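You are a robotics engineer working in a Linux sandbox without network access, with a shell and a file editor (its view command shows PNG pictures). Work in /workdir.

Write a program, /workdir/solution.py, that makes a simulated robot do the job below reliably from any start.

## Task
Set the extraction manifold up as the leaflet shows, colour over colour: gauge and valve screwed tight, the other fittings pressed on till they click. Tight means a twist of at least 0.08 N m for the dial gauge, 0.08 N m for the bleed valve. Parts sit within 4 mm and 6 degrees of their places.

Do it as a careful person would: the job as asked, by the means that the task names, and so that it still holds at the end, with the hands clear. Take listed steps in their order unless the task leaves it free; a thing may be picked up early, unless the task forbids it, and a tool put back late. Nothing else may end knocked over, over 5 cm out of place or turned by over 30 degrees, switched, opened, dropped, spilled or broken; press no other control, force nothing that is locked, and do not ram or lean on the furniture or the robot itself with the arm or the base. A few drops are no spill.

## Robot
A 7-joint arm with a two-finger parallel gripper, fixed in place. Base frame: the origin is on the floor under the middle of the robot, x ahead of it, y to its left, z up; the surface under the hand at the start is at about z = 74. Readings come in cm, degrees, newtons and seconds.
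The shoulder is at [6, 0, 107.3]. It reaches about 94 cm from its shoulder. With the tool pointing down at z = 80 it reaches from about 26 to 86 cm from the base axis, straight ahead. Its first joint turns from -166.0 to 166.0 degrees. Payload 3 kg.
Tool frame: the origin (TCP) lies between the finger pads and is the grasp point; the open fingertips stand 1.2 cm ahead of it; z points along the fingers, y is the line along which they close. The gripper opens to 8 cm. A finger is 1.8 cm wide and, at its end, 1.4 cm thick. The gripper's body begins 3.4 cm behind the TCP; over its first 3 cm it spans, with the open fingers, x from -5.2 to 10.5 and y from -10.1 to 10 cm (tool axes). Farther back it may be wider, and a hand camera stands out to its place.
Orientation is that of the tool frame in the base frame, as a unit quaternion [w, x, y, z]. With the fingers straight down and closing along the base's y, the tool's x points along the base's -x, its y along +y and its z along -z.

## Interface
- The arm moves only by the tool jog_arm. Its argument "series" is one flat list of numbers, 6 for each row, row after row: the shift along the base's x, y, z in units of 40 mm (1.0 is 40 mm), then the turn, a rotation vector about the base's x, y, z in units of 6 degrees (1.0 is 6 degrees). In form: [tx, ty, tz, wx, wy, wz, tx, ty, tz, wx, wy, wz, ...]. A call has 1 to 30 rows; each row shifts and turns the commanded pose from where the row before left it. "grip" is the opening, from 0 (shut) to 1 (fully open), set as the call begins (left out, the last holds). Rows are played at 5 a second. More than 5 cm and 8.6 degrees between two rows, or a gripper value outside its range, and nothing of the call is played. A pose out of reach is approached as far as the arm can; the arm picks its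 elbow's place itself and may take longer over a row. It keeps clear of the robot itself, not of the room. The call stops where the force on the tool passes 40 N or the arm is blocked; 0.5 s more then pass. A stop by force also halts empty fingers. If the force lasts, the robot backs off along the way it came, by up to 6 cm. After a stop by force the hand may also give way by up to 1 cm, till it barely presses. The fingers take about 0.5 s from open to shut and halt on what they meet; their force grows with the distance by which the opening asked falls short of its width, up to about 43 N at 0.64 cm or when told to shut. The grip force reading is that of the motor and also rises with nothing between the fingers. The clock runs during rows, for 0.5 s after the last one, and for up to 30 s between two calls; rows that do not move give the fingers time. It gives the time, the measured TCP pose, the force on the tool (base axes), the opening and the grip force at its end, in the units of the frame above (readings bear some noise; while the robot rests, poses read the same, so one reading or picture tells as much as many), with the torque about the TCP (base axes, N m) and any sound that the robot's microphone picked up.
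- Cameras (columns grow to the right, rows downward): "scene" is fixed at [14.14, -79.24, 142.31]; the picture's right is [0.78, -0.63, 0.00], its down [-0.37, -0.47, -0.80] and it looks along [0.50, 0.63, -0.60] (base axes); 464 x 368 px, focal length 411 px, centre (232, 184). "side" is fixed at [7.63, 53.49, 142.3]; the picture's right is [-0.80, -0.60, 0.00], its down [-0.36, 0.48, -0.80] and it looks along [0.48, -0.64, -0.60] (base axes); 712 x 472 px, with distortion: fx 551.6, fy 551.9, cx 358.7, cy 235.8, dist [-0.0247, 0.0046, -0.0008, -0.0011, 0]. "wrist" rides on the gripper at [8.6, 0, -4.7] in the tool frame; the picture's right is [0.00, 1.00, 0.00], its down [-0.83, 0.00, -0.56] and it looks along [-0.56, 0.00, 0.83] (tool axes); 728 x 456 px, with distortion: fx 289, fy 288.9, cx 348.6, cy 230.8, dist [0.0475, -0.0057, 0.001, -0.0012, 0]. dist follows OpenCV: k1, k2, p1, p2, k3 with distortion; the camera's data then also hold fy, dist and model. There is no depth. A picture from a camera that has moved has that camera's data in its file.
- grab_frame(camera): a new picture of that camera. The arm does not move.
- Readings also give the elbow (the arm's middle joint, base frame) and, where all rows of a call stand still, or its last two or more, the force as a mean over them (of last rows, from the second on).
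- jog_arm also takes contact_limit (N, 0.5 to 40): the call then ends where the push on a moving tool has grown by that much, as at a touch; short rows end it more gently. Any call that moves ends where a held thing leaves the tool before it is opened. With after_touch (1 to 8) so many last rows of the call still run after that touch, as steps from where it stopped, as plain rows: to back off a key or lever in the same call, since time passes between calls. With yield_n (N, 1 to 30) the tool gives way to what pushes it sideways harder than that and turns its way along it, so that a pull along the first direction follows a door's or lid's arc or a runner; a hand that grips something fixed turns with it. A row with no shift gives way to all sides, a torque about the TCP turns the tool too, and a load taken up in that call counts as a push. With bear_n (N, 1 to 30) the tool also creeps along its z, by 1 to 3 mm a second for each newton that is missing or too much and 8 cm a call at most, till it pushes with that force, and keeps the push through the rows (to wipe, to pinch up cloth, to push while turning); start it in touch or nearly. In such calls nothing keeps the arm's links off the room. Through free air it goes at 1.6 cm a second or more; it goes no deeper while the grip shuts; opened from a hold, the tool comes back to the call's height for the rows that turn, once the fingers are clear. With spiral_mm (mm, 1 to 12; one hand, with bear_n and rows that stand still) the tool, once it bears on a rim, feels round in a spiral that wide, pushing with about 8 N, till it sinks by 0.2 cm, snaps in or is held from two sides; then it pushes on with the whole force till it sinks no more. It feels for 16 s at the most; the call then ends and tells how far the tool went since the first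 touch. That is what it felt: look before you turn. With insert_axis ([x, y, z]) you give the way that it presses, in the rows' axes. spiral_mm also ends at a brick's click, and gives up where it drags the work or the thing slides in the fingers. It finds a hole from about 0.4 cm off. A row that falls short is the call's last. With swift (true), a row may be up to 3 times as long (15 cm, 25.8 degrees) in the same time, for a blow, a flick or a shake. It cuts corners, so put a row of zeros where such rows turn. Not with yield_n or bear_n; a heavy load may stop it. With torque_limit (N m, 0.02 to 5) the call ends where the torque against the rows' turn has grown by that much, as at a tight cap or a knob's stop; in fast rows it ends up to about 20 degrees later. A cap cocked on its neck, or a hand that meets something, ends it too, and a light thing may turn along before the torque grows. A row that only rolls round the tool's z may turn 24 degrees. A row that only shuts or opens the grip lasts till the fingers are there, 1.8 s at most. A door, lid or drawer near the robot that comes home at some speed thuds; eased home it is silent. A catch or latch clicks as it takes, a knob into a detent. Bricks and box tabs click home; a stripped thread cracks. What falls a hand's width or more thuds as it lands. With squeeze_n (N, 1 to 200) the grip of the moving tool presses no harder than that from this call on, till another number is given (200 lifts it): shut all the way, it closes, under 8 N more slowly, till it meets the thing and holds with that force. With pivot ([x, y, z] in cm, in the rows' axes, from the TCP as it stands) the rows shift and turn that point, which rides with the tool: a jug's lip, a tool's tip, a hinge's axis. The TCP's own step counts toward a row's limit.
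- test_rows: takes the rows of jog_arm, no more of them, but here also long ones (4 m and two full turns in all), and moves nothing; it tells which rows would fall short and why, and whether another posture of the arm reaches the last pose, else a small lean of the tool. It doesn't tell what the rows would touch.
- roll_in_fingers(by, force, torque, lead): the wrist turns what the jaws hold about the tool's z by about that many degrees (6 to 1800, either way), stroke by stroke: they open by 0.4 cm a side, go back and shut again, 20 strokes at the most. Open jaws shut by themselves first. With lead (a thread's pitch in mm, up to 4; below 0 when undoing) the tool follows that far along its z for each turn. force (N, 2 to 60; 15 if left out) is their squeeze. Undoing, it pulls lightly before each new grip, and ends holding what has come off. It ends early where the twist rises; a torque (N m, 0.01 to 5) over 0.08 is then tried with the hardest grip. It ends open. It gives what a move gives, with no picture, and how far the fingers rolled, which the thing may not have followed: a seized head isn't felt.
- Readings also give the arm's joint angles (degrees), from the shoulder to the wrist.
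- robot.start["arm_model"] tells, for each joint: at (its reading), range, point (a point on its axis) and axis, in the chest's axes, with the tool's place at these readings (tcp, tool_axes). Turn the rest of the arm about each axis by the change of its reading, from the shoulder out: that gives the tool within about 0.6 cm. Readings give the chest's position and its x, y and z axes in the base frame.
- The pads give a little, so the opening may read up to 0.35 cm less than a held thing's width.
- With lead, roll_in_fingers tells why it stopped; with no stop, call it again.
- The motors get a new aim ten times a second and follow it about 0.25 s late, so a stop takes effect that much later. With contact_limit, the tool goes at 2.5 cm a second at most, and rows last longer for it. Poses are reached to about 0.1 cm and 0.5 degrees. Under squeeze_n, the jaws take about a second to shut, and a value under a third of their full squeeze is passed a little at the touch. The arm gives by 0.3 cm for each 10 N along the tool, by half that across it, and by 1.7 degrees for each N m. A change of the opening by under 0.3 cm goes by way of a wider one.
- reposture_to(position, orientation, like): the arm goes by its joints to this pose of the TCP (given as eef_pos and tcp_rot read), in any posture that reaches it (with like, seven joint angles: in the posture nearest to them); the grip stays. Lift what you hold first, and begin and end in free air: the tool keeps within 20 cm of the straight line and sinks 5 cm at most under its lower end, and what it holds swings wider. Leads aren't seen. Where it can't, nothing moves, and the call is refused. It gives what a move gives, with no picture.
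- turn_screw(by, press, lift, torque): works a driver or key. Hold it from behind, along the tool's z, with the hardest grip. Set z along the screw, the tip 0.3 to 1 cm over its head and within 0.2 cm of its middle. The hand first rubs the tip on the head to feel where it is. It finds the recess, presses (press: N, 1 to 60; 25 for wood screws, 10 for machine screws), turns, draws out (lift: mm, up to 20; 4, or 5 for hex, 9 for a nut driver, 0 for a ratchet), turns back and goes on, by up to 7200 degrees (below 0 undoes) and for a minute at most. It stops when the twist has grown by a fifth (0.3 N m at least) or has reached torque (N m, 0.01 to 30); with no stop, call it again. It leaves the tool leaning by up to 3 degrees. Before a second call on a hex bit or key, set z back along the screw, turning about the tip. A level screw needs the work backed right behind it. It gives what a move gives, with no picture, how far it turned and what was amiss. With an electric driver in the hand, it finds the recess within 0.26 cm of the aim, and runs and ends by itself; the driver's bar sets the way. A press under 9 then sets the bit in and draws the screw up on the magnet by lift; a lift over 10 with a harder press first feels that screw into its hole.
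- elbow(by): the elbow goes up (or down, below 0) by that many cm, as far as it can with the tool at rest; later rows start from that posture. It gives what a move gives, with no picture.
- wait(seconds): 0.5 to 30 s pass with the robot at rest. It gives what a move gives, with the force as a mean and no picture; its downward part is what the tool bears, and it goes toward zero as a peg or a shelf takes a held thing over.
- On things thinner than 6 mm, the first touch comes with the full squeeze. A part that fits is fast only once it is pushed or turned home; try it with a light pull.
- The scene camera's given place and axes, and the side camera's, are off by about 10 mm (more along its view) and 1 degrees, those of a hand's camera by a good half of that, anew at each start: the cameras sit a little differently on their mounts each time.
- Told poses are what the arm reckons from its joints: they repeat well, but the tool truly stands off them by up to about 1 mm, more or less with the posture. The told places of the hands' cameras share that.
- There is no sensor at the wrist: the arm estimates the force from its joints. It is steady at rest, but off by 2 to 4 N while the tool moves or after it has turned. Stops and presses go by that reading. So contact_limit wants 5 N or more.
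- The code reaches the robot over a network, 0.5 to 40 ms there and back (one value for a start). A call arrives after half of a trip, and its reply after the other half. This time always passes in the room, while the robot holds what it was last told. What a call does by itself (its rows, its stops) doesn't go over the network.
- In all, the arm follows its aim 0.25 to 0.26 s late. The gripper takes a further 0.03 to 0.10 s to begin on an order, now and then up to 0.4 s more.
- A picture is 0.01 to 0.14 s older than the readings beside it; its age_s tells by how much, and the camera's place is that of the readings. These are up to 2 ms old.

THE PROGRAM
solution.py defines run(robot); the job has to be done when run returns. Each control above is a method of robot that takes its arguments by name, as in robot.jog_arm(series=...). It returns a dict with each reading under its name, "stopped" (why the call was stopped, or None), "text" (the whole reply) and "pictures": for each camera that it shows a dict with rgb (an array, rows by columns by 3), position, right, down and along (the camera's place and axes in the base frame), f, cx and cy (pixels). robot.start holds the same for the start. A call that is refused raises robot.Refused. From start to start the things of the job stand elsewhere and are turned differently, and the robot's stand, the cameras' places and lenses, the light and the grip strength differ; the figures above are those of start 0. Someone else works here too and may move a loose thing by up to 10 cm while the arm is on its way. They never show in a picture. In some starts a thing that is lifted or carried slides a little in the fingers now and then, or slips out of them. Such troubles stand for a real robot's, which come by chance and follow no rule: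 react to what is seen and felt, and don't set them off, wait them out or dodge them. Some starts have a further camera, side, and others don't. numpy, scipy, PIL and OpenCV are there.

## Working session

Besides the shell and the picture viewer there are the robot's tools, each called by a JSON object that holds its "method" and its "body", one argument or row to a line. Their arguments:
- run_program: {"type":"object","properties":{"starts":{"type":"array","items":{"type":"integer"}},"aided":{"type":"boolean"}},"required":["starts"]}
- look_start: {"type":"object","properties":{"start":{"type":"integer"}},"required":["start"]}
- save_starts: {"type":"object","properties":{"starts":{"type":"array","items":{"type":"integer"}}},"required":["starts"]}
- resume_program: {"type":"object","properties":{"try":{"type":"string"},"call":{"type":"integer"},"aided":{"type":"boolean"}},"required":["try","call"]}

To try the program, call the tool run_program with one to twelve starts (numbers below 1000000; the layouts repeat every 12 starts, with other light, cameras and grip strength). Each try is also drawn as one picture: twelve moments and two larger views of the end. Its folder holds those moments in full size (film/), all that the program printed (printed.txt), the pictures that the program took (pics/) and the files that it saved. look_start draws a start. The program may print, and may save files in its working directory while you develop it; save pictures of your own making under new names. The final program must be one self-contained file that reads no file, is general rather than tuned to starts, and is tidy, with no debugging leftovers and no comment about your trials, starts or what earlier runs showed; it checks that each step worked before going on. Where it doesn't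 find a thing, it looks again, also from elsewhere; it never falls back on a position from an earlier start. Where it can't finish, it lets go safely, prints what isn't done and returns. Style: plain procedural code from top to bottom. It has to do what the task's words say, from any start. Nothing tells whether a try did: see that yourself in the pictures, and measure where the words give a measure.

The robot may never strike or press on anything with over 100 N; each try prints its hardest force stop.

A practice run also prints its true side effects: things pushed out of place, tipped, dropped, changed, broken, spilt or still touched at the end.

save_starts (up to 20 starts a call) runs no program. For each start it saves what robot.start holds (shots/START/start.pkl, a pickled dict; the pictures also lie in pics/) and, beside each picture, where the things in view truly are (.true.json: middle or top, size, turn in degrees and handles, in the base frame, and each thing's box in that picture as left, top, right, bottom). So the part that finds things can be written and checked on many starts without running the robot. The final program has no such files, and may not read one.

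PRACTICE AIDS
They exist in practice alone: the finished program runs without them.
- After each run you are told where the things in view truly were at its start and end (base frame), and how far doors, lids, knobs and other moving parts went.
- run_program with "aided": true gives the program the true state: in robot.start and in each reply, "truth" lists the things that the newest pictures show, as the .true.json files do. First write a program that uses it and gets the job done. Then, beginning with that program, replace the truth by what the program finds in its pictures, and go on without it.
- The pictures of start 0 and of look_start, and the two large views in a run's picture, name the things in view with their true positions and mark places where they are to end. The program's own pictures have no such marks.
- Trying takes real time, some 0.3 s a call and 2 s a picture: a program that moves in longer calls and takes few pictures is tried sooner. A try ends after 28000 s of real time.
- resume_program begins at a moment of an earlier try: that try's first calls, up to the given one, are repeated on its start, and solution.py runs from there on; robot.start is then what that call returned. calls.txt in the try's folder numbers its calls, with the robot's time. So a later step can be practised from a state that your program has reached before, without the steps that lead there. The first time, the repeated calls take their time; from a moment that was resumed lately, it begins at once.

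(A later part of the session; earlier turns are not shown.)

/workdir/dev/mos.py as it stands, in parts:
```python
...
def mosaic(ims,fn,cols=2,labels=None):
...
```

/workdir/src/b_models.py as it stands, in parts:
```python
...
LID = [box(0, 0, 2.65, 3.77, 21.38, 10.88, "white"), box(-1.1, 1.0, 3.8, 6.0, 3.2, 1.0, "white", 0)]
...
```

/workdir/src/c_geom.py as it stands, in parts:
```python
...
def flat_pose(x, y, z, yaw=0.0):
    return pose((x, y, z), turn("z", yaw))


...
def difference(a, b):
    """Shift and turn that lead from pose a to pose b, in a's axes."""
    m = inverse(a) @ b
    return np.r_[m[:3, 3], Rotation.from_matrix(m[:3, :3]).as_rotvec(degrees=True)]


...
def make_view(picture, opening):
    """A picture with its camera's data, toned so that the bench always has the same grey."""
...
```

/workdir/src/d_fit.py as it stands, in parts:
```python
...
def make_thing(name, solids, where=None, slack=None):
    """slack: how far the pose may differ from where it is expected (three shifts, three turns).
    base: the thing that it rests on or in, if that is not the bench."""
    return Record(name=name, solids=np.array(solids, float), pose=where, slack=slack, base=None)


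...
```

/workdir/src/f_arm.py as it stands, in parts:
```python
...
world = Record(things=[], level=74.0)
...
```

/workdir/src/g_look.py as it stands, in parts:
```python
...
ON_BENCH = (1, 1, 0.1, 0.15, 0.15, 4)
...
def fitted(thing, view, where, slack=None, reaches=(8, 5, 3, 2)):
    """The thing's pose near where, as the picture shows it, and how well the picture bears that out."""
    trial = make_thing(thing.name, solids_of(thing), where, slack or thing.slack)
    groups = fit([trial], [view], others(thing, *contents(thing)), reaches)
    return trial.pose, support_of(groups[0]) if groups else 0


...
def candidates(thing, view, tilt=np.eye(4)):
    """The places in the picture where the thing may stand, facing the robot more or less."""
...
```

```bash
cd /workdir && cat dev/t_search.py dev/mos.py dev/zoom.py; cat dev/e4.py dev/e5.py dev/e6.py; ls shots/10 shots/10/pics; ls runs/012_start10 runs/012_start10/*
```

```text
import sys,time; sys.path.insert(0,'dev')
from lib import *
one=lambda m,p=np.eye(4): make_thing('',m,p)
M=dict(tank=[one(TANK)],rack=[one(RACK)],gasket=[one(GASKET)],lid=[one(LID)],
 tray=[one(TRAY)]+[one(m,pose(p)) for m,p in [(GAUGE,(-7.8,2.7,1.2)),(VALVE,(0,2.7,1.2)),(STOPPER,(8.8,2.7,1.3)),(STOPPER,(8.8,-2.7,1.3))]]+[one(stopcock('colour'),pose((x,-2.7,1.3))) for x in (-8.8,-4.4,0,4.4)],
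 stand=[one(STAND)]+[one(f('colour'),pose((x,y,0.6))) for x in (-6.6,-2.2,2.2,6.6) for f,y in ((tube,2.4),(cartridge,-2.4))],
 leaflet=[one([box(0,0,0,14,42,0.2,'white')],pose(rot=turn('x',-28)))])
t0=time.time(); K={n:marks_of(m) for n,m in M.items()}; print(time.time()-t0,{n:[(p,len(a),len(b)) for p,a,b in k] for n,k in K.items()})
def truth(s):
    T={}
    for c in ('scene','side','wrist'):
        for t in json.load(open(f'shots/{s}/pics/000_{c}.true.json'))['things']: T[t['name']]=t
    P=lambda n: flat_pose(*T[n]['centre'][:2],74,T[n]['yaw'])
    return dict(tank=P('manifold tank'),rack=P('collection rack'),gasket=P('tank gasket'),lid=P('manifold lid'),tray=P('bleed valve')@flat_pose(0,-2.7,0),stand=P('red banded tube')@flat_pose(-2.2,-2.4,0))
if __name__=='__main__':
  for s in range(int(sys.argv[1]),int(sys.argv[2])):
    S=pickle.load(open(f'shots/{s}/start.pkl','rb')); v=make_view(S['pictures']['wrist'],8); T=truth(s); t0=time.time(); line=f'{s:2d} '
    for n,k in K.items():
        f=search(v,k,74); (a,p),(b,_)=f[:2]
        if n in T:
            d=difference(T[n],p); e=np.hypot(*d[:2]); dy=wrap(2*d[5])/2 if n=='gasket' else d[5]
            px=project(v,apply(inverse(camera_of(v)),T[n][:3,3]+(0,0,3))); vis=0<px[0]<728
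            line+=f'| {n[:4]} {a:.2f}/{b:.2f} '+(f'{e:4.1f} {dy:3.0f} ' if e<4 else '  BAD    ' if vis else '  out    ')
        else: line+=f'| {a:.2f} {p[0,3]:.0f} {p[1,3]:.0f} {yaw_of(p):.0f}'
    print(line,round(time.time()-t0,1),flush=True)
import cv2, numpy as np, pickle, sys
def mosaic(ims,fn,cols=2,labels=None):
    out=[]
    for i,im in enumerate(ims):
        im=np.ascontiguousarray(im)
        if labels: cv2.putText(im,str(labels[i]),(5,20),0,0.6,(0,255,255),1)
        out.append(im)
    while len(out)%cols: out.append(np.zeros_like(out[0]))
    cv2.imwrite(fn,np.vstack([np.hstack(out[i:i+cols]) for i in range(0,len(out),cols)]))
import cv2, numpy as np, pickle, sys
def crop(rgb,x0,y0,w,h,k): return cv2.resize(np.ascontiguousarray(rgb[::-1,::-1,::-1][y0:y0+h,x0:x0+w]),None,fx=k,fy=k,interpolation=cv2.INTER_CUBIC)
if __name__=='__main__':
    L={v['name']:v['pic']['rgb'] for v in pickle.load(open('runs/004_start0/views.pkl','rb'))}
    a=crop(L['fit_f'],280,130,240,230,3); b=crop(L['fit_e'],220,130,240,230,3)
    c=crop(L['lid_a'],190,170,240,180,3); d=crop(L['tube_c'],220,250,240,180,3)
    cv2.imwrite('v/z.png',np.vstack([np.hstack([a,b]),np.hstack([c,d])]))
def run(robot):
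    start(robot)
    rack=make_thing('rack',RACK,P0['tank']@flat_pose(0,0,1.0),(1,1,0.1,0.1,0.1,3))
    go(P0['tank']@hand(0,0,19,0)); fit([rack],[snap('rack')]); print('rack',difference(P0['tank'],rack.pose),rack.support)
    for c,x,lean in [('red',2.2,4),('green',6.6,0),('blue',-2.2,10),('yellow',-6.6,15)]:
        t=P0['stand']@flat_pose(x,2.4,0.6,0)
        g=hand(0,0,8.2,0,lean); m=t@g
        over(m,97,grip=2.8/8); go(up(m,4)); snap(c+'_pre'); go(m,1.5); show(c+' at'); print(difference(m,arm.pose),arm.r['joint angles'])
        grip(0,squeeze_n=20); show('grip'); snap(c+'_grip'); go(up(m,3.5),1.0); show('lift')
        d=rack.pose@flat_pose(ROW_X[c],ROW_Y,0.3,0)@g
        over(d,97); go(up(d,5.5),2); v=snap(c+'_over'); show('over')
        tb=make_thing('tube',tube(c),tool_of(v)@inverse(g),(0.1,0.05,0.1,1,1,0.01))
        fit([rack,tb],[v]); print('rack',difference(P0['tank'],rack.pose),rack.support,'tube',difference(tool_of(v)@inverse(g),tb.pose),tb.support)
        d=rack.pose@flat_pose(ROW_X[c],ROW_Y,0.3,0)@g
        go(up(d,4.8)); go(up(d,0.45),0.3,contact_limit=6); show('down'); print('   ',difference(d@inverse(g),arm.pose@inverse(g))); snap(c+'_down')
        grip(1.9); show('open'); go(up(arm.aim,4),1.0); show('up'); snap(c+'_after')
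    go(P0['tank']@hand(0,0,19,0),grip=1); fit([rack],[snap('rack2')]); print('rack',difference(P0['tank'],rack.pose),rack.support)
    g=hand(0,-5.0,1.4,-90); m=P0['gasket']@g
    over(m,97,grip=3/8); go(up(m,4)); snap('gas_pre'); go(m,1.0,contact_limit=8); show('gasket at'); grip(0,squeeze_n=200); show('grip'); snap('gas_grip')
    go(up(m,4),1); show('lift'); v=snap('gas_lift')
    gk=make_thing('gasket',GASKET,tool_of(v)@inverse(g),(0.3,0.3,0.3,3,3,3)); fit([gk],[v]); print(difference(tool_of(v)@inverse(g),gk.pose),gk.support,gk.doubt)
    d=P0['tank']@flat_pose(0,0,11.0)@g
    over(d,92); snap('gas_over'); go(up(d,1.5),1); snap('gas_near'); go(up(d,-0.6),0.2,contact_limit=6); show('down'); print(difference(d@inverse(g),arm.pose@inverse(g))); snap('gas_down')
    grip(2.5); show('open'); go(up(arm.aim,6),1.5); snap('gas_after'); go(P0['tank']@hand(0,0,24,0),grip=1); v=snap('gas_top')
    gk=make_thing('gasket',GASKET,P0['tank']@flat_pose(0,0,11.0),(0.3,0.3,0.5,3,3,3)); fit([gk],[v]); print(difference(P0['tank'],gk.pose),gk.support,gk.doubt)
def run(robot):
    start(robot); FL=(1,1,0.1,0.1,0.1,3)
    go(P0['tank']@hand(0,-3,24,0),grip=1); v=snap('gas_top')
    gk=make_thing('gasket',GASKET,P0['tank']@flat_pose(0,0,10.8),(0.3,0.3,0.5,3,3,3)); fit([gk],[v]); print(difference(P0['tank'],gk.pose),gk.support,gk.doubt)
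    g=hand(-1.1,1.0,5.25,-90); m=P0['lid']@g
    over(m,99,grip=3/8); go(up(m,5)); v=snap('lid_pre'); lid=make_thing('lid',LID,P0['lid'],FL); fit([lid],[v]); print('lid',difference(P0['lid'],lid.pose),lid.support)
    m=lid.pose@g; go(m,1.0,contact_limit=8); show('lid at'); print(difference(m,arm.pose)); grip(0,squeeze_n=200); show('grip'); snap('lid_grip')
    go(up(m,4),1); show('lift'); v=snap('lid_lift')
    lid.pose=tool_of(v)@inverse(g); lid.slack=(0.3,0.3,0.3,3,3,3); fit([lid],[v]); print(difference(tool_of(v)@inverse(g),lid.pose),lid.support,lid.doubt)
    g=inverse(lid.pose)@tool_of(v)
    seat=P0['tank']@flat_pose(0,0,11.8-2.6); d=seat@g
    over(d,96); v=snap('lid_over'); lid.pose=tool_of(v)@inverse(g); fit([lid],[v]); print(difference(tool_of(v)@inverse(g),lid.pose),lid.support,lid.doubt)
    go(up(d,3.2),1); snap('lid_near'); go(up(d,-0.6),0.3,contact_limit=8); show('down'); print(difference(seat,arm.pose@inverse(g))); snap('lid_down')
    grip(2.5); show('open'); go(up(arm.aim,6),1.5); snap('lid_after'); go(seat@hand(0,0,12,0),grip=1); v=snap('lid_top')
    lid.pose=seat; fit([lid],[v]); print(difference(seat,lid.pose),lid.support,lid.doubt)
    for name,model,x,y,px,gz,w in [('gauge',GAUGE,-7.8,2.7,-7.2,3.1,5.5),('valve',VALVE,0,2.7,3.4,3.0,4)]:
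        t=make_thing(name,model,P0['tray']@flat_pose(x,y,1.2),(0.3,0.3,0.1,0.3,0.3,0.01)); g=hand(0,0,gz,0)
        over(t.pose@g,99,grip=w/8); go(up(t.pose@g,4)); v=snap(name+'_pre'); fit([t],[v]); print(name,difference(P0['tray'],t.pose),t.support)
        m=t.pose@g; go(m,1,contact_limit=8); show('at'); grip(0,squeeze_n=30); show('grip'); go(up(m,3),1); show('lift')
        port=lid.pose@flat_pose(px,2.8,4.6); d=port@g
        over(d,99); go(up(d,2)); v=snap(name+'_over'); t.pose=tool_of(v)@inverse(g); t.slack=(0.1,0.1,0.1,1,1,0.01); fit([t,lid],[v])
        print('hand',difference(tool_of(v)@inverse(g),t.pose),t.support,'lid',difference(seat,lid.pose),lid.support)
        port=lid.pose@flat_pose(px,2.8,4.6); d=port@g
        go(up(d,0.4)); go(up(d,-1.5),0.2,contact_limit=6); show('down'); print(difference(port,arm.pose@inverse(g))); snap(name+'_down')
        for k in range(3):
            r=robot.roll_in_fingers(by=720,force=15,torque=0.12,lead=1.0); special(r,'roll'); print(difference(port,arm.pose@inverse(g))); snap(name+'_roll%d'%k)
            if 'twist' in r['text']: break
        go(up(arm.aim,4),1); snap(name+'_after')
def run(robot):
    start(robot); FL=(1,1,0.3,0.5,0.5,3)
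    seat=P0['tank']@flat_pose(0,0,8.85); lid=make_thing('lid',LID,seat,FL)
    jobs=[('nipple',NIPPLE,'tray',(4.4,2.7,1.2),(8.4,2.8,4.6),3.1,0,0,0),('stopper',STOPPER,'tray',(8.8,2.7,1.3),(-8,-2,4.6),2.1,0,0,0),
      ('red',stopcock('red'),'tray',(-4.4,-2.7,1.3),(-4.8,-2,4.6),3.0,0,0,0),('yellow',stopcock('yellow'),'tray',(4.4,-2.7,1.3),(-1.6,-2,4.6),3.0,0,0,0),
      ('cred',cartridge('red'),'stand',(6.6,-2.4,0.6),(-4.8,-2,7.7),5.6,0,90,0),('cyel',cartridge('yellow'),'stand',(-2.2,-2.4,0.6),(-1.6,-2,7.7),5.6,0,90,8)]
    for name,model,home,at,to,gz,y0,y1,lean in jobs:
        t=make_thing(name,model,P0[home]@flat_pose(*at),(0.3,0.3,0.1,3,3,3) if home=='stand' else (0.3,0.3,0.1,0.3,0.3,3)); g=hand(0,0,gz,0,lean)
        over(t.pose@g,102,grip=2.8/8); go(up(t.pose@g,4)); v=snap(name+'_pre'); fit([t],[v]); print(name,difference(P0[home],t.pose),t.support)
        p=apply(t.pose,(0,0,gz)); m=flat_pose(p[0],p[1],p[2]-gz,yaw_of(t.pose))@g
        go(m,1,contact_limit=8); show('at'); grip(0,squeeze_n=200); show('grip'); snap(name+'_grip'); go(up(m,3),1); show('lift')
        port=lid.pose@flat_pose(*to,y1); d=port@g
        over(d,102); go(up(d,1.5)); v=snap(name+'_over'); t.pose=tool_of(v)@inverse(g); t.slack=(0.1,0.1,0.1,1,1,3); fit([t,lid],[v])
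        print('hand',difference(tool_of(v)@inverse(g),t.pose),t.support,'lid',difference(seat,lid.pose),lid.support)
        port=lid.pose@flat_pose(*to,y1); d=port@g
        go(up(d,0.3))
        for z in np.arange(-0.1,-1.5,-0.15):
            r=go(up(d,z),0.15,rest=2); show('  z %.2f -> %s'%(z,difference(port,arm.pose@inverse(g))[:3]))
            if r['stopped'] or r['contact_force'][2]>28: break
        snap(name+'_down'); go(up(arm.pose,0.05)); show('relax'); go(up(arm.aim,0.15)); show('pull'); go(up(arm.aim,-0.15)); grip(r['grip_width']+0.6); go(up(arm.aim,4),1); v=snap(name+'_after')
        t.pose=port@flat_pose(0,0,-0.7); t.slack=(0.2,0.2,0.3,3,3,3); fit([t,lid],[v]); print('after',difference(lid.pose,t.pose),t.support)
shots/10:
pics
start.pkl

shots/10/pics:
000_scene.json
000_scene.png
000_scene.true.json
000_side.json
000_side.png
000_side.true.json
000_wrist.json
000_wrist.png
000_wrist.true.json
runs/012_start10/calls.txt
runs/012_start10/film.png
runs/012_start10/printed.txt
runs/012_start10/solution.py

runs/012_start10:
calls.txt
film
film.png
pics
printed.txt
solution.py

runs/012_start10/film:
00_0s.png
01_0s.png
02_0s.png
03_0s.png
04_0s.png
05_0s.png
06_1s.png
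07_1s.png
08_1s.png
09_1s.png
10_1s.png
11_1s.png

runs/012_start10/pics:
000_scene.json
000_scene.png
000_side.json
000_side.png
000_wrist.json
000_wrist.png
002_wrist.json
002_wrist.png
```

View /workdir/start0/pics/000_side.png

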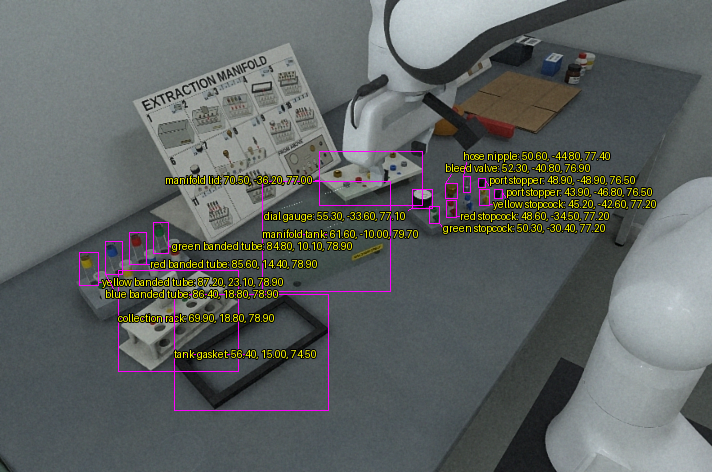

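View /workdir/start0/pics/000_scene.png

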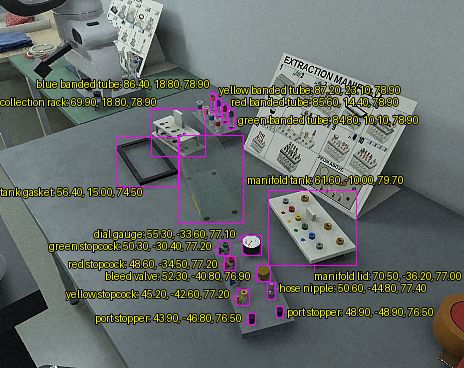

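```bash
cd /workdir && cat > dev/t10.py <<'EOF'
import sys,time; sys.path.insert(0,'dev')
from lib import *
def load_pic(fn):
    d=json.load(open(fn+'.json')); d['rgb']=cv2.imread(fn+'.png')[...,::-1]; return d
def truth(s):
    T={}
    for c in ('scene','side','wrist'):
        try:
            for t in json.load(open(f'shots/{s}/pics/000_{c}.true.json'))['things']: T[t['name']]=t
        except FileNotFoundError: pass
    P=lambda n: flat_pose(*T[n]['centre'][:2],74,T[n]['yaw'])
    return dict(tank=P('manifold tank'),rack=P('collection rack'),gasket=P('tank gasket'),lid=P('manifold lid'),tray=P('bleed valve')@flat_pose(0,-2.7,0),stand=P('red banded tube')@flat_pose(-2.2,-2.4,0))
if __name__=='__main__':
    print(json.load(open('runs/012_start10/pics/002_wrist.json')))
    v=make_view(load_pic('runs/012_start10/pics/002_wrist'),8)
    lid=make_thing('lid',LID,None,ON_BENCH); world.things=[lid]; T=truth(10)
    for sc,w in candidates(lid,v):
        print(round(sc,2),difference(T['lid'],w))
        for sl,re in [(ON_BENCH,(6,4,3,2)),((2,2,2,2,2,4),(10,6,4,3,2))]:
            p,s=fitted(lid,v,w,sl,re); print('   ',difference(T['lid'],p),round(s,2))
    for s in (13,14,15,16,18):
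        V,c,l,lp=pickle.load(open(f'runs/012_start{s}/views.pkl','rb')); print(s,difference(np.eye(4),c),l)
EOF
python3 dev/t10.py
```

```text
{'position': [37.42, -24.07, 109.67], 'right': [0.0011, 1.0, 0.0009], 'down': [0.8277, -0.0014, 0.5612], 'along': [0.5612, 0.0001, -0.8277], 'f': 289.0, 'cx': 348.6, 'cy': 230.8, 'fy': 288.9, 'dist': [0.0475, -0.0057, 0.001, -0.0012, 0], 'model': 'radial', 'age_s': 0.045}
0.64 [0.984 0.918 0.    0.    0.    1.   ]
    [ 1.109  0.664  0.056  0.014 -0.016 -0.44 ] 0.43
    [ 0.464 -0.617  1.511 -0.203 -0.722 -0.626] 0.97
0.24 [  7.205   3.184   0.      0.      0.    -80.   ]
    [  6.951   2.573  -0.003   0.006   0.01  -85.041] 0.14
    [  6.473   2.068   0.552   3.547   3.054 -84.223] 0.24
0.21 [-10.811 -23.748   0.      0.      0.    -80.   ]
    [-10.872 -23.782   0.004   0.002  -0.001 -80.713] 0.01
    [-10.942 -24.276   0.235   0.229  -0.034 -82.706] 0.04
13 [-0.501 -0.169  0.144  0.204  0.556 -0.377] 73.90334272604213
14 [-0.356  0.538  0.821  0.16   0.135  0.07 ] 73.94022920046528
15 [ 0.242 -0.131  0.755 -0.045  0.013 -0.39 ] 73.91607359446468
16 [-0.255 -0.342  0.816 -0.405  0.193  0.11 ] 73.88657508427377
18 [ 0.021  0.471 -0.46  -0.72   0.075  0.014] 73.92835728882919
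```

View /workdir/runs/012_start10/pics/002_wrist.png

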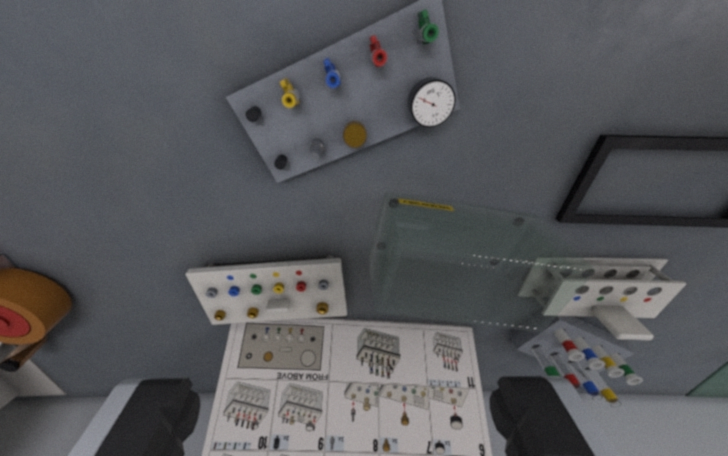

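```bash
cd /workdir && python3 -c "
import json
d=json.load(open('shots/0/pics/000_side.true.json'))
print([k for k in d])
for t in d['things']: print({k:v for k,v in t.items() if k not in ('box',)})
"; cat > dev/tv.py <<'EOF'
import sys; sys.path.insert(0,'dev')
from lib import *
from mos import mosaic
ims=[]
for s in (13,16):
    V,c,l,lp=pickle.load(open(f'runs/012_start{s}/views.pkl','rb'))
    for k in (7,8,9): ims.append(cv2.resize(np.clip(V[k]['image'].astype(np.float32)[::-1,::-1,::-1]*1.2,0,255).astype(np.uint8),None,fx=0.72,fy=0.72))
mosaic(ims,'v/a.png',3)
EOF
python3 dev/tv.py
```

```text
['time_s', 'things']
{'name': 'manifold tank', 'centre': [61.6, -10.0, 79.7], 'size': [21.0, 10.5, 11.5], 'yaw': -110.0, 'tilt': 0, 'foot_top_z': [74.0, 85.5]}
{'name': 'collection rack', 'centre': [69.9, 18.8, 78.9], 'size': [18.7, 8.2, 9.8], 'yaw': -88.0, 'tilt': 0, 'foot_top_z': [74.0, 83.8]}
{'name': 'tank gasket', 'centre': [56.4, 15.0, 74.5], 'size': [21.8, 11.3, 1.1], 'yaw': -99.0, 'tilt': 0, 'foot_top_z': [74.0, 75.1]}
{'name': 'manifold lid', 'centre': [70.5, -36.2, 77.0], 'size': [21.4, 10.9, 6.0], 'yaw': -108.0, 'tilt': 0, 'foot_top_z': [74.0, 80.0]}
{'name': 'red banded tube', 'centre': [85.6, 14.4, 78.9], 'size': [1.6, 1.6, 8.6], 'yaw': -101.0, 'tilt': 0, 'foot_top_z': [74.6, 83.2]}
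{'name': 'yellow banded tube', 'centre': [87.2, 23.1, 78.9], 'size': [1.6, 1.6, 8.6], 'yaw': -101.0, 'tilt': 0, 'foot_top_z': [74.6, 83.2]}
{'name': 'green banded tube', 'centre': [84.8, 10.1, 78.9], 'size': [1.6, 1.6, 8.6], 'yaw': -101.0, 'tilt': 0, 'foot_top_z': [74.6, 83.2]}
{'name': 'blue banded tube', 'centre': [86.4, 18.8, 78.9], 'size': [1.6, 1.6, 8.6], 'yaw': -101.0, 'tilt': 0, 'foot_top_z': [74.6, 83.2]}
{'name': 'dial gauge', 'centre': [55.3, -33.6, 77.1], 'size': [4.1, 4.1, 3.8], 'yaw': -113.0, 'tilt': 0, 'foot_top_z': [75.2, 79.0]}
{'name': 'bleed valve', 'centre': [52.3, -40.8, 76.9], 'size': [2.4, 2.4, 3.4], 'yaw': -113.0, 'tilt': 0, 'foot_top_z': [75.2, 78.6]}
{'name': 'hose nipple', 'centre': [50.6, -44.8, 77.4], 'size': [1.5, 1.5, 4.4], 'yaw': -113.0, 'tilt': 0, 'foot_top_z': [75.3, 79.6]}
{'name': 'port stopper', 'centre': [43.9, -46.8, 76.5], 'size': [1.2, 1.2, 2.4], 'yaw': -113.0, 'tilt': 0, 'foot_top_z': [75.3, 77.7]}
{'name': 'port stopper', 'centre': [48.9, -48.9, 76.5], 'size': [1.2, 1.2, 2.4], 'yaw': -113.0, 'tilt': 0, 'foot_top_z': [75.3, 77.7]}
{'name': 'red stopcock', 'centre': [48.6, -34.5, 77.2], 'size': [1.2, 2.4, 3.8], 'yaw': -113.0, 'tilt': 0, 'foot_top_z': [75.3, 79.1]}
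{'name': 'yellow stopcock', 'centre': [45.2, -42.6, 77.2], 'size': [1.2, 2.4, 3.8], 'yaw': -113.0, 'tilt': 0, 'foot_top_z': [75.3, 79.1]}
{'name': 'green stopcock', 'centre': [50.3, -30.4, 77.2], 'size': [1.2, 2.4, 3.8], 'yaw': -113.0, 'tilt': 0, 'foot_top_z': [75.3, 79.1]}
```

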